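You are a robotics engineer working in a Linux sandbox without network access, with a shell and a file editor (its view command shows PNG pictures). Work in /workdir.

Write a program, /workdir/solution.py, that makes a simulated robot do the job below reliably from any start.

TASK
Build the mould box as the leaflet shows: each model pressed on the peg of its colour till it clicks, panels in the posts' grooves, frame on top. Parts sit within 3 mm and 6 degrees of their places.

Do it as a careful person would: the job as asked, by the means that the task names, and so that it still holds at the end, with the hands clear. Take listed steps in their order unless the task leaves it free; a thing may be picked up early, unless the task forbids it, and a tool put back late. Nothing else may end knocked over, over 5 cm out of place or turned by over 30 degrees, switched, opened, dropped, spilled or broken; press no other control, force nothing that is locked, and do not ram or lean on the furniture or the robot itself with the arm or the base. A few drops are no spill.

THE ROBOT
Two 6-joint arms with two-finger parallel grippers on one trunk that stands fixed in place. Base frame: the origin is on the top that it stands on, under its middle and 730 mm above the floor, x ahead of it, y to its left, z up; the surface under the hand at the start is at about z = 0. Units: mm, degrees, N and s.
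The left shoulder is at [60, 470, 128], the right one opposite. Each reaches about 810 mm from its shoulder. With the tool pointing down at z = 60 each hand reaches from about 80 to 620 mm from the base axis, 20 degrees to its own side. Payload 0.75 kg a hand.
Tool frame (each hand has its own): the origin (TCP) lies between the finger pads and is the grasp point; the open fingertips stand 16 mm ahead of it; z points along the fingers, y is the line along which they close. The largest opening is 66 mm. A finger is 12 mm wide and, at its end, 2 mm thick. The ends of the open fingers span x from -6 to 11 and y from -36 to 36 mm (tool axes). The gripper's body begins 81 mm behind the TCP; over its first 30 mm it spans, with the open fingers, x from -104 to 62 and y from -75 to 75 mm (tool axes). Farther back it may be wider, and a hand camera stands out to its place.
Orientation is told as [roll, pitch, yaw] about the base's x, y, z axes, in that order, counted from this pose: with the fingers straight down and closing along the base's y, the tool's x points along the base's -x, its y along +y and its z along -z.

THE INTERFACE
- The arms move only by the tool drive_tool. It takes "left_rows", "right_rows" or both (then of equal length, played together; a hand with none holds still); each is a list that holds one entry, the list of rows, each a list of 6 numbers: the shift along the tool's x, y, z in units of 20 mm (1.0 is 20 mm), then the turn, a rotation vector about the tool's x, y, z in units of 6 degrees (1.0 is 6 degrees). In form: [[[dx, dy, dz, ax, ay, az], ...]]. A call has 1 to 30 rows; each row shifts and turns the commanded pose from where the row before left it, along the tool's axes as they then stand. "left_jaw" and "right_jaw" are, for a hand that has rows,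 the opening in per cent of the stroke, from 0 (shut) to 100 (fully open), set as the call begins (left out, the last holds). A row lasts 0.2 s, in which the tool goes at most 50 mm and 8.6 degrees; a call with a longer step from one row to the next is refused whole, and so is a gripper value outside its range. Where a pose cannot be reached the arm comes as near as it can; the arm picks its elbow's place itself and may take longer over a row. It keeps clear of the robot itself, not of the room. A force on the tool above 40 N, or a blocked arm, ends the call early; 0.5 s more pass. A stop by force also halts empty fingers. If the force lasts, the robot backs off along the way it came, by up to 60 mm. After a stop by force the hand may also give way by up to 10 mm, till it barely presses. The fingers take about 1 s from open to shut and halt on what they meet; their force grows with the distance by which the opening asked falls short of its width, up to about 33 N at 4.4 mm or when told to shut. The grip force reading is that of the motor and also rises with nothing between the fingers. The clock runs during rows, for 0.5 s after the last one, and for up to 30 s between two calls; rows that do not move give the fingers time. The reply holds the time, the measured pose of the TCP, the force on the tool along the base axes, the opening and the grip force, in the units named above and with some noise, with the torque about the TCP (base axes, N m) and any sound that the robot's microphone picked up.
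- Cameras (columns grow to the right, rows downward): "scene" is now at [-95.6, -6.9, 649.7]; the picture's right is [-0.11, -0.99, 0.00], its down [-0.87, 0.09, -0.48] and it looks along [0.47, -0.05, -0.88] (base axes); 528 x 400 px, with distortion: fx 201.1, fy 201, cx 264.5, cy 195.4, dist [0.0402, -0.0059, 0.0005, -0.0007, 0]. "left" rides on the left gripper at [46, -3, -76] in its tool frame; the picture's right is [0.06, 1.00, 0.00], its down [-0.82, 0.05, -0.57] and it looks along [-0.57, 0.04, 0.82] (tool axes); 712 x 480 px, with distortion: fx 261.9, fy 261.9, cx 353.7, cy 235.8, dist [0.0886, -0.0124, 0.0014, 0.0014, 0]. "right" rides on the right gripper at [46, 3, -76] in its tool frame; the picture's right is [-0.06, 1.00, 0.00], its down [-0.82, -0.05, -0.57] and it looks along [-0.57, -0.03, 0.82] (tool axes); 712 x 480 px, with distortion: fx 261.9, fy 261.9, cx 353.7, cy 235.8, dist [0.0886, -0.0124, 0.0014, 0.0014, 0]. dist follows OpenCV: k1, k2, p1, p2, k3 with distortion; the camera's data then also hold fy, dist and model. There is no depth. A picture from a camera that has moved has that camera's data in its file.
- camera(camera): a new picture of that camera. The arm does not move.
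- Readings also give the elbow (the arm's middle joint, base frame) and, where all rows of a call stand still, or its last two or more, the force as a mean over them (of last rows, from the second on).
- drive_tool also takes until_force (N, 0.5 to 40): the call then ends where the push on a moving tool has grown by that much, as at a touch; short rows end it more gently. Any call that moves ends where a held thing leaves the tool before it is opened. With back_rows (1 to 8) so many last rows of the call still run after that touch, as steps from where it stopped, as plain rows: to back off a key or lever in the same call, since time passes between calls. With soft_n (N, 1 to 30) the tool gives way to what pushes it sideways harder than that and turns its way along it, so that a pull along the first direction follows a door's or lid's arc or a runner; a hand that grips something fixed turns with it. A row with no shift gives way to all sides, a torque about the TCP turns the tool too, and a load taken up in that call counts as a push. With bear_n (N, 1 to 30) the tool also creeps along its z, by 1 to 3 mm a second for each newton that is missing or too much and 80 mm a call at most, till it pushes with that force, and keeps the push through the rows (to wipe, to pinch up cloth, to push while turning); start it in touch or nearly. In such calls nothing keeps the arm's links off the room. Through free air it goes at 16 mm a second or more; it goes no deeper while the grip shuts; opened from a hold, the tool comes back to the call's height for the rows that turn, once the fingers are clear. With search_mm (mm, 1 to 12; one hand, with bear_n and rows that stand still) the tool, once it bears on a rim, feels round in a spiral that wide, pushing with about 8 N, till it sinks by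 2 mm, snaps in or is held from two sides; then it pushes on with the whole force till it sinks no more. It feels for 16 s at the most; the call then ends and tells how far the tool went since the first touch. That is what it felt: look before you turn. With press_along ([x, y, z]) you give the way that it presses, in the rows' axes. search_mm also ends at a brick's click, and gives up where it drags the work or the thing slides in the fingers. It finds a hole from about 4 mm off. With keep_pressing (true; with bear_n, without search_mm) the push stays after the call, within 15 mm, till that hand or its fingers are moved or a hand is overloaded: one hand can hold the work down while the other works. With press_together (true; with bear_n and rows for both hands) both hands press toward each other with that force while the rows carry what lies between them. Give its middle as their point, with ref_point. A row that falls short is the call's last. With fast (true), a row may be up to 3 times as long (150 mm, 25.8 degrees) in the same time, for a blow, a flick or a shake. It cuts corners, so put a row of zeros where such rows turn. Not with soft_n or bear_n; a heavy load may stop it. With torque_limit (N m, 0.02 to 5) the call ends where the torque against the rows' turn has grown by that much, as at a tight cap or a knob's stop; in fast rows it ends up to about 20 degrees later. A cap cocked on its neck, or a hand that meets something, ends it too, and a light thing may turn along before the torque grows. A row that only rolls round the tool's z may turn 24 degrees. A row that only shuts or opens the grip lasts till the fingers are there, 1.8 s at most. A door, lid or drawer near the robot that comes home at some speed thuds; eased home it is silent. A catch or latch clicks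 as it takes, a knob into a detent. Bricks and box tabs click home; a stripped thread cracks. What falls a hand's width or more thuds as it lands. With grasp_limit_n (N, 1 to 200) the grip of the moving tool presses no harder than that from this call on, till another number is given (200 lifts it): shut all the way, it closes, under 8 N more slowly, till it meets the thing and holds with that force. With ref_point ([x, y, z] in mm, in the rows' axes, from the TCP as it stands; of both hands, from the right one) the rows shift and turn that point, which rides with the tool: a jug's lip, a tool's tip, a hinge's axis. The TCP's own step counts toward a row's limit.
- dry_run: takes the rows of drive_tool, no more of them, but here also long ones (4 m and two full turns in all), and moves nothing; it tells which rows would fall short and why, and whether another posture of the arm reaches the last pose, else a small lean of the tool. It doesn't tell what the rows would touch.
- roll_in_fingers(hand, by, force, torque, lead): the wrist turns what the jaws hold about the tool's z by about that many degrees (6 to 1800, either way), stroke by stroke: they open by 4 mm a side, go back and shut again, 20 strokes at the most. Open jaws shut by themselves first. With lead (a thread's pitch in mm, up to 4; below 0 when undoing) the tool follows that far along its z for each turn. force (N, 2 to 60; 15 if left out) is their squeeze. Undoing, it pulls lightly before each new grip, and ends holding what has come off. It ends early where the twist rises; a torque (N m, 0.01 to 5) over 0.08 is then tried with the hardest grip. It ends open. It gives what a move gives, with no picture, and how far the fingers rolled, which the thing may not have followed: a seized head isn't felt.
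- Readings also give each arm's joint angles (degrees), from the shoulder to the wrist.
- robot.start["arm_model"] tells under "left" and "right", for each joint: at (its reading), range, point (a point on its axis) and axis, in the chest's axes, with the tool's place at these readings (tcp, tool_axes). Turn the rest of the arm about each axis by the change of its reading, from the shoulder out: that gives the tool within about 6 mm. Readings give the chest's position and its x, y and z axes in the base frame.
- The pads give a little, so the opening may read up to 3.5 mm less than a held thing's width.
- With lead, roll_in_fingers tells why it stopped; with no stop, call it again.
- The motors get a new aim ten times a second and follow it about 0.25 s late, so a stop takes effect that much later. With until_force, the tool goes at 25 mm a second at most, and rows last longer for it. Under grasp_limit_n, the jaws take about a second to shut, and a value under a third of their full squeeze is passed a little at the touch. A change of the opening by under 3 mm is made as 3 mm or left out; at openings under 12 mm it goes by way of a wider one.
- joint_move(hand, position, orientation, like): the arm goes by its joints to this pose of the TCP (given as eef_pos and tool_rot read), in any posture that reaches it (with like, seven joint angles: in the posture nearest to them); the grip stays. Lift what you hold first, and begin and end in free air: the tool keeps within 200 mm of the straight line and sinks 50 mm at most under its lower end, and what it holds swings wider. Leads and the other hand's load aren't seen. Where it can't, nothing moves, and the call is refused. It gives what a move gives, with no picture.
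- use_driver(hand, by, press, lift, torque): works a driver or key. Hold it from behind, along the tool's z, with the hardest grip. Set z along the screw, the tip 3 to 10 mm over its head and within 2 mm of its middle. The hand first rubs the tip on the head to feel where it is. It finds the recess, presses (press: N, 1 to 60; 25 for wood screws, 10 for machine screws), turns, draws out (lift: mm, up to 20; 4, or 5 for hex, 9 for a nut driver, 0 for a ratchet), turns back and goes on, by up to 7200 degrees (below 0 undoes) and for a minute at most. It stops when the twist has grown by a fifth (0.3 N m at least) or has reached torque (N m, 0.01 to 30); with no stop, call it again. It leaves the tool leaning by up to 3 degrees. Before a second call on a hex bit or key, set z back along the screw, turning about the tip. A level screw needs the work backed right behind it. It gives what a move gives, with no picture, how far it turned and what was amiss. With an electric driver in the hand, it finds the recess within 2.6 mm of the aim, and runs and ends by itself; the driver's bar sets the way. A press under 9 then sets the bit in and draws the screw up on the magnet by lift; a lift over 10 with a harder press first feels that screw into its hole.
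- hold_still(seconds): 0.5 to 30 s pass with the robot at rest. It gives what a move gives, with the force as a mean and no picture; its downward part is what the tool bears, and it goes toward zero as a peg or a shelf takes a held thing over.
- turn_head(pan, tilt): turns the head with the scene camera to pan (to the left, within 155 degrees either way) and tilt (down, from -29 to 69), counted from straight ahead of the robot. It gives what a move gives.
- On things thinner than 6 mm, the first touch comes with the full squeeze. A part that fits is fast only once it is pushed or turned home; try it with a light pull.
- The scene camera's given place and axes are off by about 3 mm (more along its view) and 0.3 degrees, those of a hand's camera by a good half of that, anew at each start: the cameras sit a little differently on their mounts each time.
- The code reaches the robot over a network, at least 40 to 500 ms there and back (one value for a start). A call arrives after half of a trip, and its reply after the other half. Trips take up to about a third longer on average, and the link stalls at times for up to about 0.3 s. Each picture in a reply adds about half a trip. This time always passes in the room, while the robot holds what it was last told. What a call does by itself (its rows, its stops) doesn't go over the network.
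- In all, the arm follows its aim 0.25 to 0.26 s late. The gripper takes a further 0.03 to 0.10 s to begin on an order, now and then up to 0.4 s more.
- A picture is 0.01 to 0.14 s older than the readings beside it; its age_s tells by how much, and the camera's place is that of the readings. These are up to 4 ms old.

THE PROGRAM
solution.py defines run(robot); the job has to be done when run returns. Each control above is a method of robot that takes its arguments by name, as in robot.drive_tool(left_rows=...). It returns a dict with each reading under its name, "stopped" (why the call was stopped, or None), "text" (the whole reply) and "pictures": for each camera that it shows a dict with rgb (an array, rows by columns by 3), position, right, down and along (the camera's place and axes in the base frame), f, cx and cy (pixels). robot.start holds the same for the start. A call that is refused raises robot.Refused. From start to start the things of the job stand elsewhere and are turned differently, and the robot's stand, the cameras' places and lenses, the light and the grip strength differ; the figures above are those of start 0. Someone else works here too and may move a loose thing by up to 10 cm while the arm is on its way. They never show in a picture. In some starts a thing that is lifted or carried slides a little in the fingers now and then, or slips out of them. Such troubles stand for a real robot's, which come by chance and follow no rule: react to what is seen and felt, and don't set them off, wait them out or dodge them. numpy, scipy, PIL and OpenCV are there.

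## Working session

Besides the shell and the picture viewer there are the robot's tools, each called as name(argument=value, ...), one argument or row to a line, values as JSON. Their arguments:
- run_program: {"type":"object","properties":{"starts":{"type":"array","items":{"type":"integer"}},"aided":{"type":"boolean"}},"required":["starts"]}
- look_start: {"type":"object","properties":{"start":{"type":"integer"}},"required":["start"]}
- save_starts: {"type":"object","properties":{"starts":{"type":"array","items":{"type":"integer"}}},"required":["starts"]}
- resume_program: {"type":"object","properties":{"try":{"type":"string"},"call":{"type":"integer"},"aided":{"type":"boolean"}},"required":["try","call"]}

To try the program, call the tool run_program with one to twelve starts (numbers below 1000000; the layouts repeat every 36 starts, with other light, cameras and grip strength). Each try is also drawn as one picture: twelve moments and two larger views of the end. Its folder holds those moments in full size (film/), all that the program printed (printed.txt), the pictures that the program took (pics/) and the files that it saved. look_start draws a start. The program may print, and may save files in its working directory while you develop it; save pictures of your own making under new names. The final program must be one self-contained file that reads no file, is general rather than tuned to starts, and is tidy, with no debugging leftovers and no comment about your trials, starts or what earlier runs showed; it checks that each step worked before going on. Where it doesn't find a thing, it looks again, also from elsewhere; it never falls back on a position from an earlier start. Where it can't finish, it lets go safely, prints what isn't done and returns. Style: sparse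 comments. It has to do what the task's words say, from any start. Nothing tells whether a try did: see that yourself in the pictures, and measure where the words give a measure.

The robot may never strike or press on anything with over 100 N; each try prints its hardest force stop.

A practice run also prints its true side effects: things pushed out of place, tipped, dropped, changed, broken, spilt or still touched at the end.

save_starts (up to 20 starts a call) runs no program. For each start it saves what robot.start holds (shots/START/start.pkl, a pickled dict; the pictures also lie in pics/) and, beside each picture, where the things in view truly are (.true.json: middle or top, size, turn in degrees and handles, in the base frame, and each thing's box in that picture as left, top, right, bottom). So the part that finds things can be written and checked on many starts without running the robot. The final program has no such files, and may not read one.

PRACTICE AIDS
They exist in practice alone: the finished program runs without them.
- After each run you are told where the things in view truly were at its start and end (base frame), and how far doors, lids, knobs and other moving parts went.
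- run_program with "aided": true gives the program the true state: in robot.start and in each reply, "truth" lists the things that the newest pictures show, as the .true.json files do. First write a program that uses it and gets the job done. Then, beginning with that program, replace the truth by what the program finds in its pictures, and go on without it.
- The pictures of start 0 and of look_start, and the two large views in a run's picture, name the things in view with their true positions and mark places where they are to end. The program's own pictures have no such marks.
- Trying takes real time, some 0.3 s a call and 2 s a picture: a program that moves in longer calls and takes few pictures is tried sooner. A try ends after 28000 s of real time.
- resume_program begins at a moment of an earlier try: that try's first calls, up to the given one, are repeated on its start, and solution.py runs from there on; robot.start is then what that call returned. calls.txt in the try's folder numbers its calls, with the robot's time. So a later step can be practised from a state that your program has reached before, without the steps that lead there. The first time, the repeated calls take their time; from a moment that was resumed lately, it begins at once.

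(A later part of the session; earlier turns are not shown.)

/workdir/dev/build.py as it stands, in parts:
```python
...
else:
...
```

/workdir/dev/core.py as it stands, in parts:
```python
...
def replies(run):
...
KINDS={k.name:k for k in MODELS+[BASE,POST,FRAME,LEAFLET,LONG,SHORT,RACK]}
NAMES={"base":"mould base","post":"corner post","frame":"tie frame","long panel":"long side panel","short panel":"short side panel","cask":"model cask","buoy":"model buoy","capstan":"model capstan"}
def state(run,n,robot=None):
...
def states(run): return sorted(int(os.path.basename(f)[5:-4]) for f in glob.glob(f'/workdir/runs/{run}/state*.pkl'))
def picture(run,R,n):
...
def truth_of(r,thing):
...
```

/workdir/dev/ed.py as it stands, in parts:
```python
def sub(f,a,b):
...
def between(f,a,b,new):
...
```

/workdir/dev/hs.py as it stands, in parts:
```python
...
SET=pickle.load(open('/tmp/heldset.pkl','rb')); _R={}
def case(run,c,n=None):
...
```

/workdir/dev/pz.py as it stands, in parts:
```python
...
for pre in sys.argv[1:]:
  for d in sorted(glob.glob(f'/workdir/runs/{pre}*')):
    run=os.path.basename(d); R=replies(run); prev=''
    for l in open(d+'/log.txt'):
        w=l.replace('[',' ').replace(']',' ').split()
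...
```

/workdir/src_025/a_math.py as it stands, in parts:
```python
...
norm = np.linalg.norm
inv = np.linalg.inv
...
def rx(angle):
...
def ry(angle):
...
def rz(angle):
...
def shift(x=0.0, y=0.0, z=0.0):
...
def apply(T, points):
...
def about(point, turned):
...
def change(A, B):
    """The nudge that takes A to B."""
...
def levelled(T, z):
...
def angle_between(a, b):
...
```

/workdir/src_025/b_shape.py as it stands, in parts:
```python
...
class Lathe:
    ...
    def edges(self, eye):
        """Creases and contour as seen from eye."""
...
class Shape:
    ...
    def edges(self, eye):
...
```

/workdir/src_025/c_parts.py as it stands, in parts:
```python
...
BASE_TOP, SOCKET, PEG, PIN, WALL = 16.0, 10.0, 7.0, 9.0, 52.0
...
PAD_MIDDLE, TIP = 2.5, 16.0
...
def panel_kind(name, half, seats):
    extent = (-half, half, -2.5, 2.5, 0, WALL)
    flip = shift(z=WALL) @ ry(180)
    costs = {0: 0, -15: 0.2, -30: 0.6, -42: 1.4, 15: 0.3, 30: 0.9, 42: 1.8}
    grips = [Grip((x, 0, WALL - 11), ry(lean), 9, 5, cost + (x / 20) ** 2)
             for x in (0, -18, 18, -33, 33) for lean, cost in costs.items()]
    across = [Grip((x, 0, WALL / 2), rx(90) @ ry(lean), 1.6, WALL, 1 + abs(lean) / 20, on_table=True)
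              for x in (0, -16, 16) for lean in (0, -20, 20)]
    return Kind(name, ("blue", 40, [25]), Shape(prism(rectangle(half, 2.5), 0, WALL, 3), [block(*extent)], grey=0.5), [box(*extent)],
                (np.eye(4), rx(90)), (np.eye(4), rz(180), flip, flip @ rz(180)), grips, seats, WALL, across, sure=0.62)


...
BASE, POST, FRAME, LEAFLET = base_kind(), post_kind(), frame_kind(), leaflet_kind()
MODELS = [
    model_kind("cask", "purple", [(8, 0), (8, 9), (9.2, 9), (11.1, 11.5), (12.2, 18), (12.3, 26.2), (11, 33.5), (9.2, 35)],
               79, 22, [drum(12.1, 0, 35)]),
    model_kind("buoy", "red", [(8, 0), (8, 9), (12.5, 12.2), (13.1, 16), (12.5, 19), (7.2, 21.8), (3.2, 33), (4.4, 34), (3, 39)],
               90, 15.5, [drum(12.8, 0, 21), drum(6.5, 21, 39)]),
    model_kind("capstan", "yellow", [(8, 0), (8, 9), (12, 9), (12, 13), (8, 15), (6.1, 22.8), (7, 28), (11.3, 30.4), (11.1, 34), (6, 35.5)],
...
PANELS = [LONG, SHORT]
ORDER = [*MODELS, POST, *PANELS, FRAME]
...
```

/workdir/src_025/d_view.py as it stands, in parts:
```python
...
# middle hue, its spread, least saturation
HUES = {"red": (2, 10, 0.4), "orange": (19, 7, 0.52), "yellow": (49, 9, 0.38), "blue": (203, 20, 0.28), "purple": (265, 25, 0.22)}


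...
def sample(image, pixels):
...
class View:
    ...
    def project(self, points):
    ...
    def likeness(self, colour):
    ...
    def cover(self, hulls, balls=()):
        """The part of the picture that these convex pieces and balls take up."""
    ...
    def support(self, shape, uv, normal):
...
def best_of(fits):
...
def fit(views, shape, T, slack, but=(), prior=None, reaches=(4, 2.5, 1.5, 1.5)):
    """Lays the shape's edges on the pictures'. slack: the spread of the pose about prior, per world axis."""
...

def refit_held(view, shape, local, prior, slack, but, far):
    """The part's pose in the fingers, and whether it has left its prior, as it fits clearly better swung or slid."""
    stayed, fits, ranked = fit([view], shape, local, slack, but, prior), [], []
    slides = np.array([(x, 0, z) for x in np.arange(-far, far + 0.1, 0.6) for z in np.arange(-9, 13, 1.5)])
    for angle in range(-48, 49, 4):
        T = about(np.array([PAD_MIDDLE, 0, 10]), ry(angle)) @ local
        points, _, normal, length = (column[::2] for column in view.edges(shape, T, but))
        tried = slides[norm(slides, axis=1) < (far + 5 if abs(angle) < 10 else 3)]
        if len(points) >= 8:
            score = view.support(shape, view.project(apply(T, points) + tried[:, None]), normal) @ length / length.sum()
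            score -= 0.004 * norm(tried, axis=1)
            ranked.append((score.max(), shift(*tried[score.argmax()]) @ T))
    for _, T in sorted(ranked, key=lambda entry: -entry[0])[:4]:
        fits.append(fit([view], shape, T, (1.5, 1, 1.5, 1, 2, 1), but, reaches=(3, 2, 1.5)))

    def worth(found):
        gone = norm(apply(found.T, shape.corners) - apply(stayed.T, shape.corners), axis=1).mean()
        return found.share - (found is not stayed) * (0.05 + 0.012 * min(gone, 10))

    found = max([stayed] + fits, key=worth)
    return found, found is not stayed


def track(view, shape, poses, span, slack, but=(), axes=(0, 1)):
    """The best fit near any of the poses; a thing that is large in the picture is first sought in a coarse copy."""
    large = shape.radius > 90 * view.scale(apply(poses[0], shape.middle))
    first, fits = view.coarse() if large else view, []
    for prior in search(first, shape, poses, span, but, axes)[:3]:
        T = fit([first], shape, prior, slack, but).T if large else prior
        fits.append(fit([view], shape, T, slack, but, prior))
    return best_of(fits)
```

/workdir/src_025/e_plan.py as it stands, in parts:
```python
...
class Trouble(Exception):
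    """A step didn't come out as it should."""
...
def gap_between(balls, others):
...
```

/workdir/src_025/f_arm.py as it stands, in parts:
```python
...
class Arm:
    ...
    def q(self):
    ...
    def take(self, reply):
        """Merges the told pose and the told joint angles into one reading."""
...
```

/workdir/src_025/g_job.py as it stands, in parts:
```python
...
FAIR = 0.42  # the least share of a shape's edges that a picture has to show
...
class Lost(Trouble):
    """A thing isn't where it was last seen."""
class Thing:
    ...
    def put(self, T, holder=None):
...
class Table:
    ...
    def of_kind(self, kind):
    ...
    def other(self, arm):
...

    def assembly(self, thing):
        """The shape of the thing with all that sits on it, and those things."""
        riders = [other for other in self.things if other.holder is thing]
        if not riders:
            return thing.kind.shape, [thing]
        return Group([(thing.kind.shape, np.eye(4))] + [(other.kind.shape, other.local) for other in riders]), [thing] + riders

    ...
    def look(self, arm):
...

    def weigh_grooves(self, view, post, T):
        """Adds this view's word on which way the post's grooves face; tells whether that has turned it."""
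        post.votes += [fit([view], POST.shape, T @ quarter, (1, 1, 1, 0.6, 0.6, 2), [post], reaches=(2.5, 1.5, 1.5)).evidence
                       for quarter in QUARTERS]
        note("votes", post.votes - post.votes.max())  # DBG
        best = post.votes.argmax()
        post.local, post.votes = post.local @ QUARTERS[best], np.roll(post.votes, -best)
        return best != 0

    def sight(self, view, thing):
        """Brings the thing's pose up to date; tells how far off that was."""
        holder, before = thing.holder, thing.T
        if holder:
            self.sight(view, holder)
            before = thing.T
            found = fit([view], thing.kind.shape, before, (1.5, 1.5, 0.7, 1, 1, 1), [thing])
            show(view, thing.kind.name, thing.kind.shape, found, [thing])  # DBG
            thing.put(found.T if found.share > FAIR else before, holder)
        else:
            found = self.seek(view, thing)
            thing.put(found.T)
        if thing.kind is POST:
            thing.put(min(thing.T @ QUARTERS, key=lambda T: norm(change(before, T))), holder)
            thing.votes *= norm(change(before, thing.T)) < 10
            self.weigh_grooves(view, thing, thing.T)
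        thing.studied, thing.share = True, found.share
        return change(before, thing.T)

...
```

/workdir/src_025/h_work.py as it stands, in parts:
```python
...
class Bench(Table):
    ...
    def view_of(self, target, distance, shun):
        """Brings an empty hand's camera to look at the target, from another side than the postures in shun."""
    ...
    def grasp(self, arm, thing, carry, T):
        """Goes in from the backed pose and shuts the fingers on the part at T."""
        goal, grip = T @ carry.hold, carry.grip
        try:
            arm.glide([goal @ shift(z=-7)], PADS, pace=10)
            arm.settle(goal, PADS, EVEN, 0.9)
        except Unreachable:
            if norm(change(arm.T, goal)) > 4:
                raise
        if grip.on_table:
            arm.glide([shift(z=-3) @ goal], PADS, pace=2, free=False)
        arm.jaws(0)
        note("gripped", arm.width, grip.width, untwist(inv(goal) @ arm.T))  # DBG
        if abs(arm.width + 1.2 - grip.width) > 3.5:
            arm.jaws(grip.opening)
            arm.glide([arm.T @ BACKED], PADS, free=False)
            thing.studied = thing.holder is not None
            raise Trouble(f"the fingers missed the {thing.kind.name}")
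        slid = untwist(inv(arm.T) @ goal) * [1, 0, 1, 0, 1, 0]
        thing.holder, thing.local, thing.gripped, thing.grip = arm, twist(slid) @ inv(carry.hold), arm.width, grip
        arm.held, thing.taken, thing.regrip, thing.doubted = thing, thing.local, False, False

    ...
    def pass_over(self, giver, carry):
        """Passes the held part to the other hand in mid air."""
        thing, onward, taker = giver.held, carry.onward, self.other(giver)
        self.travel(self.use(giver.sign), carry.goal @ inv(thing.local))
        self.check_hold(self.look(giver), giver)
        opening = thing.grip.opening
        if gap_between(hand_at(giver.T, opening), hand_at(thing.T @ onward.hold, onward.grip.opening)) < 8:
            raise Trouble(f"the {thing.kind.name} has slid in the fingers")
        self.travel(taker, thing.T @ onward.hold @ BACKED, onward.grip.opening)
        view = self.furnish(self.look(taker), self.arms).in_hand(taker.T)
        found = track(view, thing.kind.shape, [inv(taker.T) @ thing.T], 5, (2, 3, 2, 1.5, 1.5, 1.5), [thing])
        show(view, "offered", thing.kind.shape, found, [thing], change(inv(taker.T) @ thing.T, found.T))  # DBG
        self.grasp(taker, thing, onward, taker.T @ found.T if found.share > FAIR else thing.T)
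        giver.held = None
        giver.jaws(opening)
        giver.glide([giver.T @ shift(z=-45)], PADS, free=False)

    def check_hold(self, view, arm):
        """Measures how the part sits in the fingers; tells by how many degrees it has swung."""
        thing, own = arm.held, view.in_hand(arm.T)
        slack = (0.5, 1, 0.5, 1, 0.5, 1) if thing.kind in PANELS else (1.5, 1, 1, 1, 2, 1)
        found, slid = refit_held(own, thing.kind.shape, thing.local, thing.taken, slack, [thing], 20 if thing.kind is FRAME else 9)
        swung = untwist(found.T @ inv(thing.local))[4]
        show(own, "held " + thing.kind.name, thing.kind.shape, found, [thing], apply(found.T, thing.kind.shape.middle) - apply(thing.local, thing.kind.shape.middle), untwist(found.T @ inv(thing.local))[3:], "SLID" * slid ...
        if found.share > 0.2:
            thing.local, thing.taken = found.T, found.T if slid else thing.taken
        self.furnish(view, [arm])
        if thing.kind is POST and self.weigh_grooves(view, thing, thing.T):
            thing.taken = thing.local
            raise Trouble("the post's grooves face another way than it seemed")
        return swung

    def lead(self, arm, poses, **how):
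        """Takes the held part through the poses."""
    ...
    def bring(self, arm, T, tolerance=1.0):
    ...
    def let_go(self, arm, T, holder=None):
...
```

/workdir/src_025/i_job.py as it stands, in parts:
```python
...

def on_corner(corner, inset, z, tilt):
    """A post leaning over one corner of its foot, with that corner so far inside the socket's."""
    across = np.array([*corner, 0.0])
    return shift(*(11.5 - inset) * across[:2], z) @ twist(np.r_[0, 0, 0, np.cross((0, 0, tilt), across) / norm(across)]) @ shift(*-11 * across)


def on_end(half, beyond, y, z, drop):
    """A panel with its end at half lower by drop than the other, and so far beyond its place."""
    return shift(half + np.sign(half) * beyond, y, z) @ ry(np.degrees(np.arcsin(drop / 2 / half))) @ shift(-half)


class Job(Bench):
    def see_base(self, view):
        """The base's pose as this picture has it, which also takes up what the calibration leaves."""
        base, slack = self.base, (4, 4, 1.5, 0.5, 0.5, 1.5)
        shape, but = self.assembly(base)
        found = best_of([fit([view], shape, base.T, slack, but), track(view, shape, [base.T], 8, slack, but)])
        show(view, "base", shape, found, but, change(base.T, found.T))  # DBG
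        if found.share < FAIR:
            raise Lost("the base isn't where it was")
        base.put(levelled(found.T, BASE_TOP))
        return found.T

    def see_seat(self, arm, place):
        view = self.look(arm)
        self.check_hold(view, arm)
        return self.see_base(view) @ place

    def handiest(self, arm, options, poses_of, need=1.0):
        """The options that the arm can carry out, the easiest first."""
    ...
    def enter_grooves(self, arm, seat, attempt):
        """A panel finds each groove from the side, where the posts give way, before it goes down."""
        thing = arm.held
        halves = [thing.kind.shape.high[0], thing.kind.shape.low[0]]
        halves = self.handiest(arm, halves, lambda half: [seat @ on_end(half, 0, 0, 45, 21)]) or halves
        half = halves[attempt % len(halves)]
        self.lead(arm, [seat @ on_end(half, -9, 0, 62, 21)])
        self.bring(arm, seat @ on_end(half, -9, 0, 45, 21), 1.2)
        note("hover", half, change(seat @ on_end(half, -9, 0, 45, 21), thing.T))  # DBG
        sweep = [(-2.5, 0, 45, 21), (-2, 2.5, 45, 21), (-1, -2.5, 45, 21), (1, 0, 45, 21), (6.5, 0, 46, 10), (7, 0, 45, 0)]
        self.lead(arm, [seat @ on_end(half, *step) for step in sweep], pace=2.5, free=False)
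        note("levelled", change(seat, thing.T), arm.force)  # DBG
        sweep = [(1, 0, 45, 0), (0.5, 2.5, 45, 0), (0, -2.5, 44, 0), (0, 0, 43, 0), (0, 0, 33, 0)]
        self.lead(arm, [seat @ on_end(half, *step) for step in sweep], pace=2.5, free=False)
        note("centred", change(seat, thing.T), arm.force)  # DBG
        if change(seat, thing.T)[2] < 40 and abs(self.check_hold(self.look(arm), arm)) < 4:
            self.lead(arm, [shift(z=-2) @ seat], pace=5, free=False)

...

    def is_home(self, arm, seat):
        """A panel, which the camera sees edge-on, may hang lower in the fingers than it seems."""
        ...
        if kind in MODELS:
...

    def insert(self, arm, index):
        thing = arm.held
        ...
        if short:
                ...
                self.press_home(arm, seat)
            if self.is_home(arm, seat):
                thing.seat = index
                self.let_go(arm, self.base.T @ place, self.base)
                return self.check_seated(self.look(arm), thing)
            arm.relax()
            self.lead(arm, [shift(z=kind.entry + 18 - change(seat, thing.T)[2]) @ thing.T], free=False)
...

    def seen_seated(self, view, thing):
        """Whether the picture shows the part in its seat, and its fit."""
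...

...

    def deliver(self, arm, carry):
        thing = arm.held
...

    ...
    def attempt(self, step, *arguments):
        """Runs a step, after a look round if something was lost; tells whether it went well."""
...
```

```bash
cd /workdir/dev && cat > cen.py <<'EOF'
# cen.py PREFIX: true lateral offsets of the panel's ends at the 'centred' picture, and the outcome
from core import *
rows=[]
for pre in sys.argv[1:]:
  for d in sorted(glob.glob(f'/workdir/runs/{pre}*')):
    run=os.path.basename(d); R=replies(run); cen=None
    for l in open(d+'/log.txt'):
        w=l.replace('[',' ').replace(']',' ').split()
        if len(w)>3 and w[2]=='hover': half=w[3]
        if len(w)>3 and w[2]=='centred': cen=int(w[0])+1; est=np.array(w[3:9],float)
        if len(w)>3 and w[2]=='entered' and cen:
            c,cen=cen,None
            if R[c][0]!='camera': print(run,c,'stuck high',w[3:7]); continue
            tr=R[c][2]['truth']; b=[t for t in tr if t['name']=='mould base']
            if not b: continue
            B=shift(*b[0]['centre'][:2],16)@rz(b[0]['yaw'])
            ps=[t for t in tr if 'panel' in t['name'] and 60<t['centre'][2]<100 and norm(np.array(t['centre'][:2])-B[:2,3])<90]
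            if not ps: continue
            t=ps[0]; p=apply(inv(B),t['centre']); k=t['name'][0]
            lat=p[1]-50*np.sign(p[1]) if k=='l' else p[0]-70*np.sign(p[0]); alo=p[0] if k=='l' else p[1]
            yaw=(t['yaw']-b[0]['yaw']+45)%90-45
            tilts=[q['tilt'] for q in tr if 'post' in q['name']]
            rows.append((k,lat,alo,yaw,max(tilts or [0]),float(w[6])))
            if float(w[6])>3.2 or max(tilts or [0])>3: print(run[:3],run[9:],c,k,'try',w[3],'lat %.1f along %.1f yaw %.0f'%(lat,alo,yaw),'tilts',tilts,'z',w[6])
A=np.array([r[1:] for r in rows]); print(len(A),'rms lat,along,yaw',np.sqrt((A[:,:3]**2).mean(0)))
EOF
python3 cen.py 024 025
```

```text
024 10 365 l try 0 lat -1.7 along -3.6 yaw 0 tilts [1, 0, 10, 0] z 0.92
024_start10 415 stuck high ['0', '4.18', '-3.04', '49.67']
024_start10 426 stuck high ['1', '2.99', '-3.24', '46.08']
024_start10 437 stuck high ['2', '3.5', '-5.11', '50.31']
024 24 253 l try 0 lat 0.1 along 1.2 yaw -1 tilts [1, 0, 0, 0] z 4.84
024 24 265 l try 1 lat -1.1 along 3.1 yaw -1 tilts [0, 0, 5, 0] z 5.01
024 24 277 l try 2 lat 0.0 along 2.2 yaw -1 tilts [0, 0, 3, 0] z 4.8
024 24 289 l try 3 lat 0.0 along 2.2 yaw -1 tilts [1, 0, 5, 0] z 5.51
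024 24 301 l try 4 lat -0.9 along 1.1 yaw -1 tilts [0, 0, 2, 0] z 4.79
024 24 313 l try 5 lat 0.0 along 2.2 yaw -1 tilts [1, 0, 3, 0] z 4.58
024 24 388 s try 0 lat 1.4 along 0.5 yaw 0 tilts [0, 0, 1, 1] z 4.83
024 24 401 s try 1 lat 0.2 along -1.3 yaw -1 tilts [0, 0, 0, 0] z 4.82
024 24 413 s try 2 lat -0.6 along -0.3 yaw -1 tilts [0, 0, 0, 0] z 4.16
024 24 426 s try 3 lat -0.8 along -1.2 yaw -1 tilts [0, 0, 0, 1] z 4.14
024 24 438 s try 4 lat 0.2 along -1.3 yaw -1 tilts [0, 0, 0, 0] z 3.55
024 24 450 s try 5 lat 0.1 along -2.3 yaw -1 tilts [0, 0, 1, 1] z 3.75
024 24 478 s try 0 lat -1.9 along 4.3 yaw 1 tilts [6, 1, 4, 0] z 0.48
024 24 501 s try 0 lat 0.3 along -0.1 yaw 0 tilts [0, 0, 0, 0] z 4.05
024 24 514 s try 1 lat 0.3 along -0.1 yaw 0 tilts [0, 0, 1, 0] z 3.38
024 24 527 s try 2 lat 1.3 along 0.8 yaw 0 tilts [0, 0, 1, 0] z 3.54
024 24 541 s try 3 lat 0.3 along -0.1 yaw 0 tilts [0, 0, 1, 0] z 4.35
024 24 553 s try 4 lat 1.4 along 1.8 yaw 0 tilts [0, 0, 2, 1] z 3.7
024_start29 361 stuck high ['0', '2.32', '-2.6', '41.86']
024 3 359 s try 0 lat -1.3 along -1.3 yaw -1 tilts [0, 2, 5, 3] z 10.47
024 35 317 s try 0 lat -0.3 along 4.0 yaw 1 tilts [4, 0, 2, 0] z -1.09
024 7 338 s try 0 lat -0.2 along 3.4 yaw -1 tilts [2, 0, 0, 4] z -0.85
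024 9 313 s try 0 lat -0.9 along -0.1 yaw 0 tilts [4, 6, 0, 0] z 0.98
025 16 271 l try 0 lat 0.2 along 0.4 yaw 1 tilts [0, 0, 7, 0] z -1.1
025 16 336 s try 0 lat -1.4 along 1.9 yaw -1 tilts [3, 4, 1, 2] z 11.3
025_start16 345 stuck high ['1', '3.46', '2.75', '41.71']
025_start16 353 stuck high ['2', '3.07', '2.76', '40.3']
025 16 361 s try 3 lat -1.0 along 3.9 yaw 1 tilts [0, 6, 0, 3] z 14.77
025 16 371 s try 4 lat -1.4 along 7.0 yaw 0 tilts [0, 0, 0, 0] z 15.23
025 16 381 s try 5 lat -0.8 along 4.9 yaw -1 tilts [0, 7, 0, 5] z 15.98
025 16 420 s try 0 lat -1.4 along 7.0 yaw 0 tilts [0, 7, 0, 5] z 4.03
025 20 281 l try 0 lat 3.1 along 3.3 yaw -1 tilts [3, 0, 5, 0] z 4.04
025 20 318 l try 0 lat 2.3 along 2.0 yaw 0 tilts [0, 4, 0, 1] z 0.24
025 23 330 l try 0 lat 0.0 along -0.7 yaw 0 tilts [0, 6, 0, 0] z -0.7
025_start31 242 stuck high ['0', '0.36', '-1.7', '41.51']
025 31 251 l try 1 lat -0.0 along 2.2 yaw 0 tilts [0, 0, 0, 0] z 43.41
025 31 261 l try 2 lat -0.9 along 3.4 yaw 0 tilts [0, 0, 0, 5] z 1.07
025 31 281 l try 0 lat 0.0 along -2.2 yaw 0 tilts [2, 0, 0, 0] z 5.7
025 31 332 s try 0 lat -2.8 along -0.4 yaw 0 tilts [2, 6, 0, 4] z -0.52
025 32 254 l try 0 lat 1.3 along 0.2 yaw 0 tilts [0, 6, 0, 1] z 7.62
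025 32 278 l try 0 lat -0.4 along 0.2 yaw 0 tilts [0, 8, 1, 8] z 0.02
025 32 300 s try 0 lat -0.5 along 1.0 yaw 0 tilts [0, 8, 2, 9] z 9.51
025 32 340 s try 0 lat -0.4 along 5.6 yaw 0 tilts [7, 9, 7, 12] z 7.04
118 rms lat,along,yaw [0.96 1.87 0.53]
```

```bash
cd /workdir/dev && cat ed.py && python3 - <<'EOF'
from ed import *
sub(D,'''"blue": (203, 20, 0.28), "purple": (265, 25, 0.22)}''','''"blue": (203, 20, 0.28),
        "pale blue": (203, 20, 0.19), "purple": (265, 25, 0.22)}''')
between(D,'def refit_held(','def track(','''def edge_on_handicap(view, tool, thing, others):
    """What counts against poses of a held panel, whose long edges look much the same however it has slid or swung:
    how far its ends would lie off those of the blue strip between the fingers, and a little for any swing."""
    eye, angles = apply(inv(tool), view.T[:3, 3]), np.arange(-8, 78, 0.2)
    rays = ry(-angles)[:, :3, 2]
    pixels = view.project(apply(tool, eye * [1, 0, 1] + np.array([70 * rays, 140 * rays])))
    blue = sample(view.likeness("pale blue"), pixels).max(0) - 0.5
    blue = np.where(sample(np.float32(view.cover(others)), pixels).any(0), np.minimum(blue, 0), blue)
    gain = 0.4 * np.cumsum(blue)

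    def handicap(poses):
        corners = apply(poses, thing.kind.shape.corners) - eye
        seen = np.degrees(np.arctan2(-corners[..., 0], corners[..., 2]))
        short = (gain - np.minimum.accumulate(gain)).max() - np.interp(seen.max(-1), angles, gain) + np.interp(seen.min(-1), angles, gain)
        swing = np.degrees(np.arccos(np.minimum(poses[..., :3, 0] @ thing.local[:3, 0], 1)))
        return 0.11 * np.log(np.maximum(2 * short, 1)) + 0.01 * np.minimum(swing, 6)

    return handicap


def refit_held(view, thing, slack, handicap=lambda poses: 0):
    """The part's pose in the fingers, and whether it has left the one it was taken in, as it fits clearly better swung or slid."""
    shape, far = thing.kind.shape, 20 if thing.kind is FRAME else 9
    swing, far_swung = (76, 8) if thing.kind in PANELS else (48, 3)
    stayed, fits, ranked = fit([view], shape, thing.local, slack, [thing], thing.taken), [], []
    slides = np.array([shift(x, 0, z) for x in np.arange(-far, far + 0.1, 0.6) for z in np.arange(-9, 13, 1.5)])
    for angle in range(-swing, swing + 1, 4):
        T = about(np.array([PAD_MIDDLE, 0, 10]), ry(angle)) @ thing.local
        points, _, normal, length = (column[::2] for column in view.edges(shape, T, [thing]))
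        tried = slides[norm(slides[:, :3, 3], axis=1) < (far + 5 if abs(angle) < 10 else far_swung)]
        if len(points) >= 8:
            score = view.support(shape, view.project(apply(tried @ T, points)), normal) @ length / length.sum()
            score -= 0.004 * norm(tried[:, :3, 3], axis=1) + handicap(tried @ T)
            ranked.append((score.max(), tried[score.argmax()] @ T))
    for _, T in sorted(ranked, key=lambda entry: -entry[0])[:5]:
        fits.append(fit([view], shape, T, (1.5, 1, 1.5, 1, 2, 1), [thing], reaches=(3, 2, 1.5)))

    def worth(found):
        gone = norm(apply(found.T, shape.corners) - apply(stayed.T, shape.corners), axis=1).mean()
        return found.share - handicap(found.T) - (found is not stayed) * (0.05 + 0.012 * min(gone, 10))

    found = max([stayed] + fits, key=worth)
    return found, found is not stayed


''')
sub(H,'''        slack = (0.5, 1, 0.5, 1, 0.5, 1) if thing.kind in PANELS else (1.5, 1, 1, 1, 2, 1)
        found, slid = refit_held(own, thing.kind.shape, thing.local, thing.taken, slack, [thing], 20 if thing.kind is FRAME else 9)
''','''        if thing.kind in PANELS:
            others = [apply(other.T, other.kind.shape.corners) for other in self.things if other.kind in PANELS and other is not thing]
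            found, slid = refit_held(own, thing, (0.5, 1, 0.5, 1, 0.5, 1), edge_on_handicap(view, arm.T, thing, others))
        else:
            found, slid = refit_held(own, thing, (1.5, 1, 1, 1, 2, 1))
''')
sub(H,'if abs(arm.width + 1.2 - grip.width) > 3.5:','if abs(arm.width + 1.2 - grip.width) > min(3.5, 0.35 * grip.width):')
sub(H,'''        self.check_hold(self.look(giver), giver)
        opening = thing.grip.opening
        if gap_between(''','''        swung, opening = self.check_hold(self.look(giver), giver), thing.grip.opening
        if abs(swung) > 10 or gap_between(''')
sub(C,'costs = {0: 0, -15: 0.2, -30: 0.6, -42: 1.4, 15: 0.3, 30: 0.9, 42: 1.8}','costs = {0: 0, -15: 0.2, -30: 0.7, -42: 3, 15: 0.3, 30: 1, 42: 3.4}')
EOF
cat > rp.py <<'EOF'
from hs import *
E=[]
for run,c in SET[int(sys.argv[1])::2]:
    job,arm,th,view,tr=case(run,c); t0=th.taken
    job.check_hold(view,arm)
    T=th.T; d=np.array(tr['centre'])-th.middle; tt=min(tr['tilt'],180-tr['tilt']); t=angle_between(T[:3,2],[0,0,1])
    e=np.array([d@T[:3,0],d[2],tt-min(t,180-t)]); E.append(e)
    if abs(e[1:]).max()>3.5: print(run[:3],run[9:],c,th.kind.name[0],int(th.taken is not t0),e.round(0))
print('over 3.5:',(np.abs(E)>3.5).sum(0))
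EOF
(timeout 500 python3 rp.py 0 > /tmp/o1 2>&1 &) ;  timeout 500 python3 rp.py 1 > /tmp/o2; sleep 8; cat /tmp/o1 /tmp/o2
```

```text
def sub(f,a,b):
    f='/workdir/'+f; s=open(f).read(); assert s.count(a)==1,(f,a,s.count(a)); open(f,'w').write(s.replace(a,b))
def between(f,a,b,new):
    f='/workdir/'+f; s=open(f).read(); assert s.count(a)==1,(f,a,s.count(a)); i=s.index(a); j=s.index(b,i+1) if b else len(s); open(f,'w').write(s[:i]+new+s[j:])
A,B,C,D,E,F,G,H,I='src/a_math.py src/b_shape.py src/c_parts.py src/d_view.py src/e_plan.py src/f_arm.py src/g_job.py src/h_work.py src/i_job.py'.split()
024 24 244 l 0 [-2. -6. -0.]
024 24 294 l 1 [-4. -4. -2.]
024 24 381 s 1 [ 1. -2. -4.]
024 24 506 s 0 [-0. -5. -0.]
025 16 339 s 1 [ 1.  4. -0.]
025 26 335 s 0 [-5. 38.  5.]
over 3.5: [15  5  2]
024 24 258 l 1 [-6. -4. -2.]
024 24 282 l 1 [-8. -4. -1.]
024 24 418 s 1 [-0. -3. -4.]
over 3.5: [15  2  1]
```

```bash
cd /workdir/dev && python3 - <<'EOF'
from ed import *
between(I,'def on_end(','class Job(','''def on_end(half, beyond, z, drop, near=0.0, far=0.0):
    """A panel with its end at half so far beyond its place and lower by drop than the far one, and each end so far aside."""
    yaw, tilt = np.degrees(np.arcsin(np.array([near - far, drop]) / 2 / half))
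    return shift(half + np.sign(half) * beyond, near, z) @ rz(yaw) @ ry(tilt) @ shift(-half)


''')
between(I,'    def see_base(','    def see_seat(','')
sub(G,'''    def weigh_grooves(''','''    def see_base(self, view):
        """The base's pose as this picture has it, which also takes up what the calibration leaves."""
        base, slack = self.base, (4, 4, 1.5, 0.5, 0.5, 1.5)
        for shape, but in (self.assembly(base), self.assembly(base, MODELS)):
            found = best_of([fit([view], shape, base.T, slack, but), track(view, shape, [base.T], 8, slack, but)])
            show(view, "base", shape, found, but, change(base.T, found.T))  # DBG
            if found.share > FAIR:
                base.put(levelled(found.T, BASE_TOP))
                return found.T
        raise Lost("the base isn't where it was")

    def weigh_grooves(''')
sub(G,'''    def assembly(self, thing):
        """The shape of the thing with all that sits on it, and those things."""
        riders = [other for other in self.things if other.holder is thing]''','''    def assembly(self, thing, kinds=ORDER):
        """The shape of the thing with the parts that sit on it, and all these."""
        riders = [other for other in self.things if other.holder is thing and other.kind in kinds]''')
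sub(G,'''            self.sight(view, holder)
''','''            self.see_base(view) if holder.kind is BASE else self.sight(view, holder)
''')
between(I,'''        halves = self.handiest(arm, halves''','''        note("centred"''','''        halves = self.handiest(arm, halves, lambda half: [seat @ on_end(half, 0, 45, 21)]) or halves
        half = halves[attempt % len(halves)]
        self.lead(arm, [seat @ on_end(half, -9, 62, 21)])
        self.bring(arm, seat @ on_end(half, -9, 45, 21), 1.2)
        note("hover", half, change(seat @ on_end(half, -9, 45, 21), thing.T))  # DBG
        sweep = [(beyond, 45, 21, y, -y) for beyond, y in ((-3.5, 0), (-2.5, 3.5), (-1.5, -3.5), (-0.5, 3), (1, 0))]
        self.lead(arm, [seat @ on_end(half, *step) for step in sweep + [(6.5, 46, 10), (7, 45, 0)]], pace=2.5, free=False)
        note("levelled", change(seat, thing.T), arm.force)  # DBG
        sweep = [(3.5, 45, 0), (2.5, 45, 3.5), (1.5, 45, -4), (0.5, 44, 4), (0, 41, -3), (0, 37, 1.5), (0, 33, 0)]
        self.lead(arm, [seat @ on_end(half, beyond, z, 0, far=y) for beyond, z, y in sweep], pace=1.5, free=False)
''')
between(I,'    def is_home(','    def insert(','''    def is_home(self, arm, seat, attempt):
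        """A panel, which the camera sees edge-on, may hang lower in the fingers than it seems, and so stop high each time."""
        kind, off = arm.held.kind, change(seat, arm.held.T)
        if kind in MODELS:
            return arm.clicked
        return off[2] < 3.2 + 1.5 * min(attempt, 2) * (kind in PANELS) and norm(off[:2]) < 4 and norm(off[3:]) < 5

''')
sub(I,'''            if self.is_home(arm, seat):
                thing.seat = index
                self.let_go(arm, self.base.T @ place, self.base)
                return self.check_seated(self.look(arm), thing)
''','''            if self.is_home(arm, seat, attempt):
                thing.seat = index
                self.let_go(arm, self.base.T @ place, self.base)
                return self.check_wall(thing) if kind in PANELS else self.check_seated(self.look(arm), thing)
''')
between(I,'    def seen_seated(','    def deliver(','''    def seen_seated(self, view, base, thing):
        """Whether the picture shows the part in its seat, and its fit."""
        seat = base @ thing.kind.seats[thing.seat]
        found = best_of(fit([view], thing.kind.shape, seat @ T, (2, 2, 3, 3, 3, 3), [thing]) for T in MISHAPS.get(thing.kind, [np.eye(4)]))
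        off = change(seat, found.T)
        show(view, "seated " + thing.kind.name, thing.kind.shape, found, [thing], off)  # DBG
        return found.share > 0.7 * thing.kind.sure and norm(off[:2]) < 3 and abs(off[2]) < 5 and norm(off[3:]) < 5, found

    def check_seated(self, view, thing):
        """A part that neither this view nor another shows in its seat has to be taken again."""
        kind, (good, found) = thing.kind, self.seen_seated(view, self.see_base(view), thing)
        if not good:
            view = self.view_of(thing.middle, 75 + kind.shape.radius, [arm.q for arm in self.arms])
            good, found = self.seen_seated(view, self.see_base(view), thing)
        if good and not (kind is POST and self.weigh_grooves(view, thing, found.T)):
            return
        thing.seat = None
        if found.share < FAIR:
            self.things.remove(thing)
            raise Lost(f"the {kind.name} isn't in its place")
        if not good:
            thing.put(found.T, self.base)
        raise Trouble(f"the {kind.name} isn't sitting right")

    def doubtful(self, things):
        """Those of the walls' parts that views from up to three sides don't show in their seats, and the last view."""
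        shun, view = [], None
        while things and len(shun) < 3:
            view = self.view_of(self.base.middle + (0, 0, 45), 130, shun)
            base = self.see_base(view)
            things = [thing for thing in things if not self.seen_seated(view, base, thing)[0]]
        return things, view

    def check_wall(self, panel):
        """A panel that has missed a groove stands high and wedges its posts apart."""
        seat, panel.seat = panel.seat, panel.seat
        doubtful, view = self.doubtful([panel] + sorted(self.of_kind(POST), key=lambda post: norm(post.middle - panel.middle))[:2])
        if panel in doubtful:
            self.check_seated(view, panel)
        if doubtful and doubtful != [panel]:
            panel.seat = None
            raise Trouble(f"the {panel.kind.name} has missed a groove")

    def inspect(self):
        doubtful, view = self.doubtful([thing for thing in self.things if thing.seat is not None and thing.kind not in MODELS])
        for thing in doubtful:
            self.attempt(self.check_seated, view, thing)

''')
sub(I,'''def on_corner(''','''# besides upright and down: how a post leans away from its grooves, and a panel stands high, when one has missed the other
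MISHAPS = {POST: [rx(a) @ ry(-b) for a in (0, 8) for b in (0, 8)], **{kind: [np.eye(4), shift(z=9)] for kind in PANELS}}


def on_corner(''')
EOF
cat > t.py <<'EOF'
from core import *
# post/panel checks on overview pictures of the walls
def note(*a): pass
LOG=[]
def show(view,name,shape,found,but,*more): LOG.append((name,found.share,found.length,*more))
def examine(run,c,st=None):
    R=replies(run); s=st or min([x for x in states(run) if x>=c] or [max(states(run))]); job=state(run,s)
    arm=[a for a in job.arms if a.side==R[c][1]['camera']][0]; arm.take([r for r in R[1:c] if r[0]!='camera'][-1][2])
    job.picture=lambda cam: picture(run,R,c); view=job.look(arm); LOG.clear()
    try: base=job.see_base(view)
    except Lost: print(run,c,'LOST',[round(l[1],2) for l in LOG]); return
    out=['/'.join('%.2f'%l[1] for l in LOG)]
    for th in job.things:
        if th.seat is not None and th.kind in (POST,*PANELS):
            good,f=job.seen_seated(view,base,th); off=LOG[-1][3]; tr=truth_of(R[c][2],th)
            tt=min(tr['tilt'],180-tr['tilt']) if tr and norm(np.array(tr['centre'])-th.middle)<20 else -1
            out.append(('%s%.2f t%.0f(%d)'%(th.kind.name[0],f.share,norm(off[3:5]),tt) if th.kind is POST else '%s%.2f z%.0f(%d)t%.0f'%(th.kind.name[0],f.share,off[2],tr['centre'][2]-42 if tt>=0 else -9,norm(off[3:5])))+('' if good else '!'))
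    print(run[:3],run[9:],c,' '.join(out))
for c in (263,348): examine('025_start32',c)
for d in sorted(glob.glob('/workdir/runs/025*')):
    run=os.path.basename(d); L=[l.split() for l in open(d+'/log.txt') if ' seated ' in l or ' fit ' in l and ' base ' in l]
    ends=[int(l.split()[0]) for l in open(d+'/log.txt') if '== frame' in l]
    last=[int(w[0]) for w in L if 'panel' in w and ends and int(w[0])<=ends[0]]
    if ends and last: examine(run,ends[0],ends[0])
EOF
timeout 550 python3 t.py
```

```text
Traceback (most recent call last):
  File "/workdir/dev/t.py", line 19, in <module>
    for c in (263,348): examine('025_start32',c)
                        ~~~~~~~^^^^^^^^^^^^^^^^^
  File "/workdir/dev/t.py", line 15, in examine
    good,f=job.seen_seated(view,base,th); off=LOG[-1][3]; tr=truth_of(R[c][2],th)
                                              ~~~^^^^
IndexError: list index out of range
```

```bash
cd /workdir/dev && sed -i 's/^def examine/import core; core.show=show\ndef examine/' t.py && sed -i 's/^for d in sorted/if __name__=="__main__":\n  for d in sorted/' t.py && timeout 550 python3 t.py
```

```text
025 32 263 0.53 l0.91 z7(9)t1! p0.64 t1(0) p0.75 t9(8)! p0.71 t0(0) p0.70 t9(8)!
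025 32 348 0.39/0.73 s0.95 z9(10)t1! s0.83 z11(12)t3! l0.85 z9(-1)t4! l0.61 z9(12)t5! p0.66 t7(7)! p0.48 t12(12)! p0.69 t9(9)! p0.75 t12(12)!
025 16 430 0.39/0.72 s0.62 z7(0)t3! s0.95 z0(5)t1 l0.59 z9(0)t1! l0.74 z8(0)t4! p0.67 t8(7)! p0.63 t7(6)! p0.00 t0(9)! p0.64 t9(8)!
025 18 333 0.65 s0.96 z-0(0)t0 s0.88 z-1(0)t1 l0.97 z1(0)t2 l0.77 z6(0)t0! p0.71 t1(0) p0.76 t0(0) p0.76 t1(0) p0.70 t1(0)
025 19 416 0.63 s0.90 z-1(0)t0 s0.84 z-1(0)t1 l0.93 z0(0)t2 l0.95 z-1(0)t0 p0.72 t1(0) p0.81 t1(0) p0.65 t1(0) p0.80 t1(0)
025 20 376 0.66 s0.99 z-1(0)t1 s0.92 z-1(0)t0 l0.95 z1(0)t1 l0.91 z6(0)t1! p0.91 t0(0) p0.72 t1(0) p0.74 t0(0) p0.76 t1(0)
025 23 381 0.65 s0.93 z-0(0)t1 s0.83 z6(0)t1! l0.85 z6(0)t1! l0.66 z8(0)t3! p0.74 t1(0) p0.00 t0(0)! p0.64 t2(0) p0.73 t1(0)
025 25 303 0.69 s0.94 z-0(0)t1 s0.88 z7(0)t1! l0.89 z0(0)t1 l0.90 z6(0)t0! p0.00 t0(0)! p0.65 t1(0) p0.74 t0(0) p0.77 t0(0)
025 27 392 0.64 s0.79 z0(0)t0 s0.86 z9(0)t4! l0.89 z-1(0)t0 l0.73 z10(0)t2! p0.73 t1(0) p0.70 t1(0) p0.76 t1(0) p0.73 t1(0)
025 28 356 0.73 s0.95 z0(0)t0 s0.88 z-1(0)t1 l0.86 z6(0)t1! l0.95 z-1(0)t0 p0.91 t1(0) p0.64 t1(0) p0.71 t1(0) p0.74 t1(0)
025 30 357 0.68 s0.87 z7(0)t4! s0.67 z9(0)t1! l0.67 z7(0)t4! l0.87 z6(0)t1! p0.77 t1(0) p0.00 t0(0)! p0.73 t1(0) p0.69 t1(0)
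025 31 342 0.67 s0.91 z-1(0)t1 s0.98 z-0(0)t0 l0.87 z1(0)t1 l0.88 z6(0)t0! p0.00 t0(0)! p0.71 t1(0) p0.83 t1(0) p0.77 t1(0)
025 32 353 0.34/0.62 s0.96 z9(10)t2! s0.78 z10(12)t1! l0.84 z9(-1)t5! l0.07 z-0(12)t0! p0.71 t7(7)! p0.67 t13(12)! p0.69 t9(9)! p0.00 t0(12)!
```

```bash
cd /workdir/dev && python3 - <<'EOF'
from ed import *
between(I,'# besides upright and down','def on_corner(','''LEANING = [rx(a) @ ry(-b) for a in (0, 8) for b in (0, 8)]  # a post upright, and pushed away from its grooves


''')
sub(I,'MISHAPS.get(thing.kind, [np.eye(4)]))','LEANING[:4 if thing.kind is POST else 1])')
between(I,'    def doubtful(','    def deliver(','''    def check_wall(self, panel):
        """A panel that has missed a groove stands high and wedges its posts apart."""
        view = self.view_of(panel.middle, 75 + panel.kind.shape.radius, [])
        base = self.see_base(view)
        for post in sorted(self.of_kind(POST), key=lambda post: norm(post.middle - panel.middle))[:2]:
            found = self.seen_seated(view, base, post)[1]
            if found.share > FAIR and angle_between(found.T[:3, 2], base[:3, 2]) > 5:
                panel.seat = None
                panel.put(shift(z=5) @ panel.T, self.base)
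                raise Trouble(f"the {panel.kind.name} has missed a groove")
        self.check_seated(view, panel)

    def inspect(self):
        """Looks the walls over from up to three sides, and closely at each part that none of these views shows in its seat."""
        doubtful, shun = [thing for thing in self.things if thing.seat is not None and thing.kind not in MODELS], []
        while doubtful and len(shun) < 3:
            view = self.view_of(self.base.middle + (0, 0, 45), 130, shun)
            base = self.see_base(view)
            doubtful = [thing for thing in doubtful if not self.seen_seated(view, base, thing)[0]]
        for thing in doubtful:
            self.attempt(self.check_seated, view, thing)

''')
EOF
cd .. && grep -n "def \|fault" dev/mock.py | head -50; python3 dev/build.py MAX_FAILS=14 WATCHDOG=540; (timeout -s INT 550 python3 dev/mock.py 4 s > /tmp/m4 2>&1 &); timeout -s INT 550 python3 dev/mock.py 3 2>&1 | tail -8; sleep 20; tail -12 /tmp/m4
```

```text
5:def facets(h):
8:def render(cam,pic,items):
10:    def poly(P,c):
34:    def __init__(s,st,faults=''):
35:        s.first,_=start(st%36); s.W=world(st%36); s.rng=np.random.default_rng(st); s.faults=faults; s.t=0; s.n=0; s.text=''
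42:    def true(s,a): return forward(a['sg'],a['q']+a['off'])
43:    def shot(s,c):
54:    def reply(s,stopped=None):
60:    def sunk(s,w):
67:    def step(s,a):
88:    def drive_tool(s,**k):
113:                if 's' in s.faults and s.rng.random()<.15: print('MOCK slide',w[0].name); a['held']=(w,shift(s.rng.normal()*2,0,4)@ry(s.rng.normal()*4)@local); s.step(a)
114:                if 'd' in s.faults and s.rng.random()<.1:
120:            if 'm' in s.faults and len(rows)>8 and s.rng.random()<.02:
130:    def joint_move(s,hand,position,orientation,like=None):
132:    def hold_still(s,seconds): return s.reply()
133:    def turn_head(s,pan,tilt): return s.reply()
134:    def camera(s,camera):
2080 lines
The mould box is built.
calls 355 sim 851.2 real 139 cpu 140
post 0.1; post 0.1; post 0.6; post 0.1; short panel 0.1; short panel 0.0; long panel 0.4; long panel 0.1; frame 0.9; buoy 0.1; cask 0.1; capstan 0.3; MOCK slide short panel
MOCK slide short panel
the short panel sits badly in the fingers
MOCK slide short panel
MOCK slide short panel
MOCK slide short panel
MOCK slide short panel
MOCK slide short panel
MOCK slide short panel
The mould box is built.
calls 488 sim 1217.7 real 116 cpu 110
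post 0.1; post 0.0; post 0.0; post 0.8; short panel 0.0; short panel 0.2; long panel 0.0; long panel 0.1; frame 0.2; buoy 0.1; cask 0.2; capstan 0.2; 
```

```bash
cd /workdir && python3 dev/build.py MAX_FAILS=12 WATCHDOG=4000 && rm -rf src_026 && cp -r src src_026
```

```text
2080 lines
```

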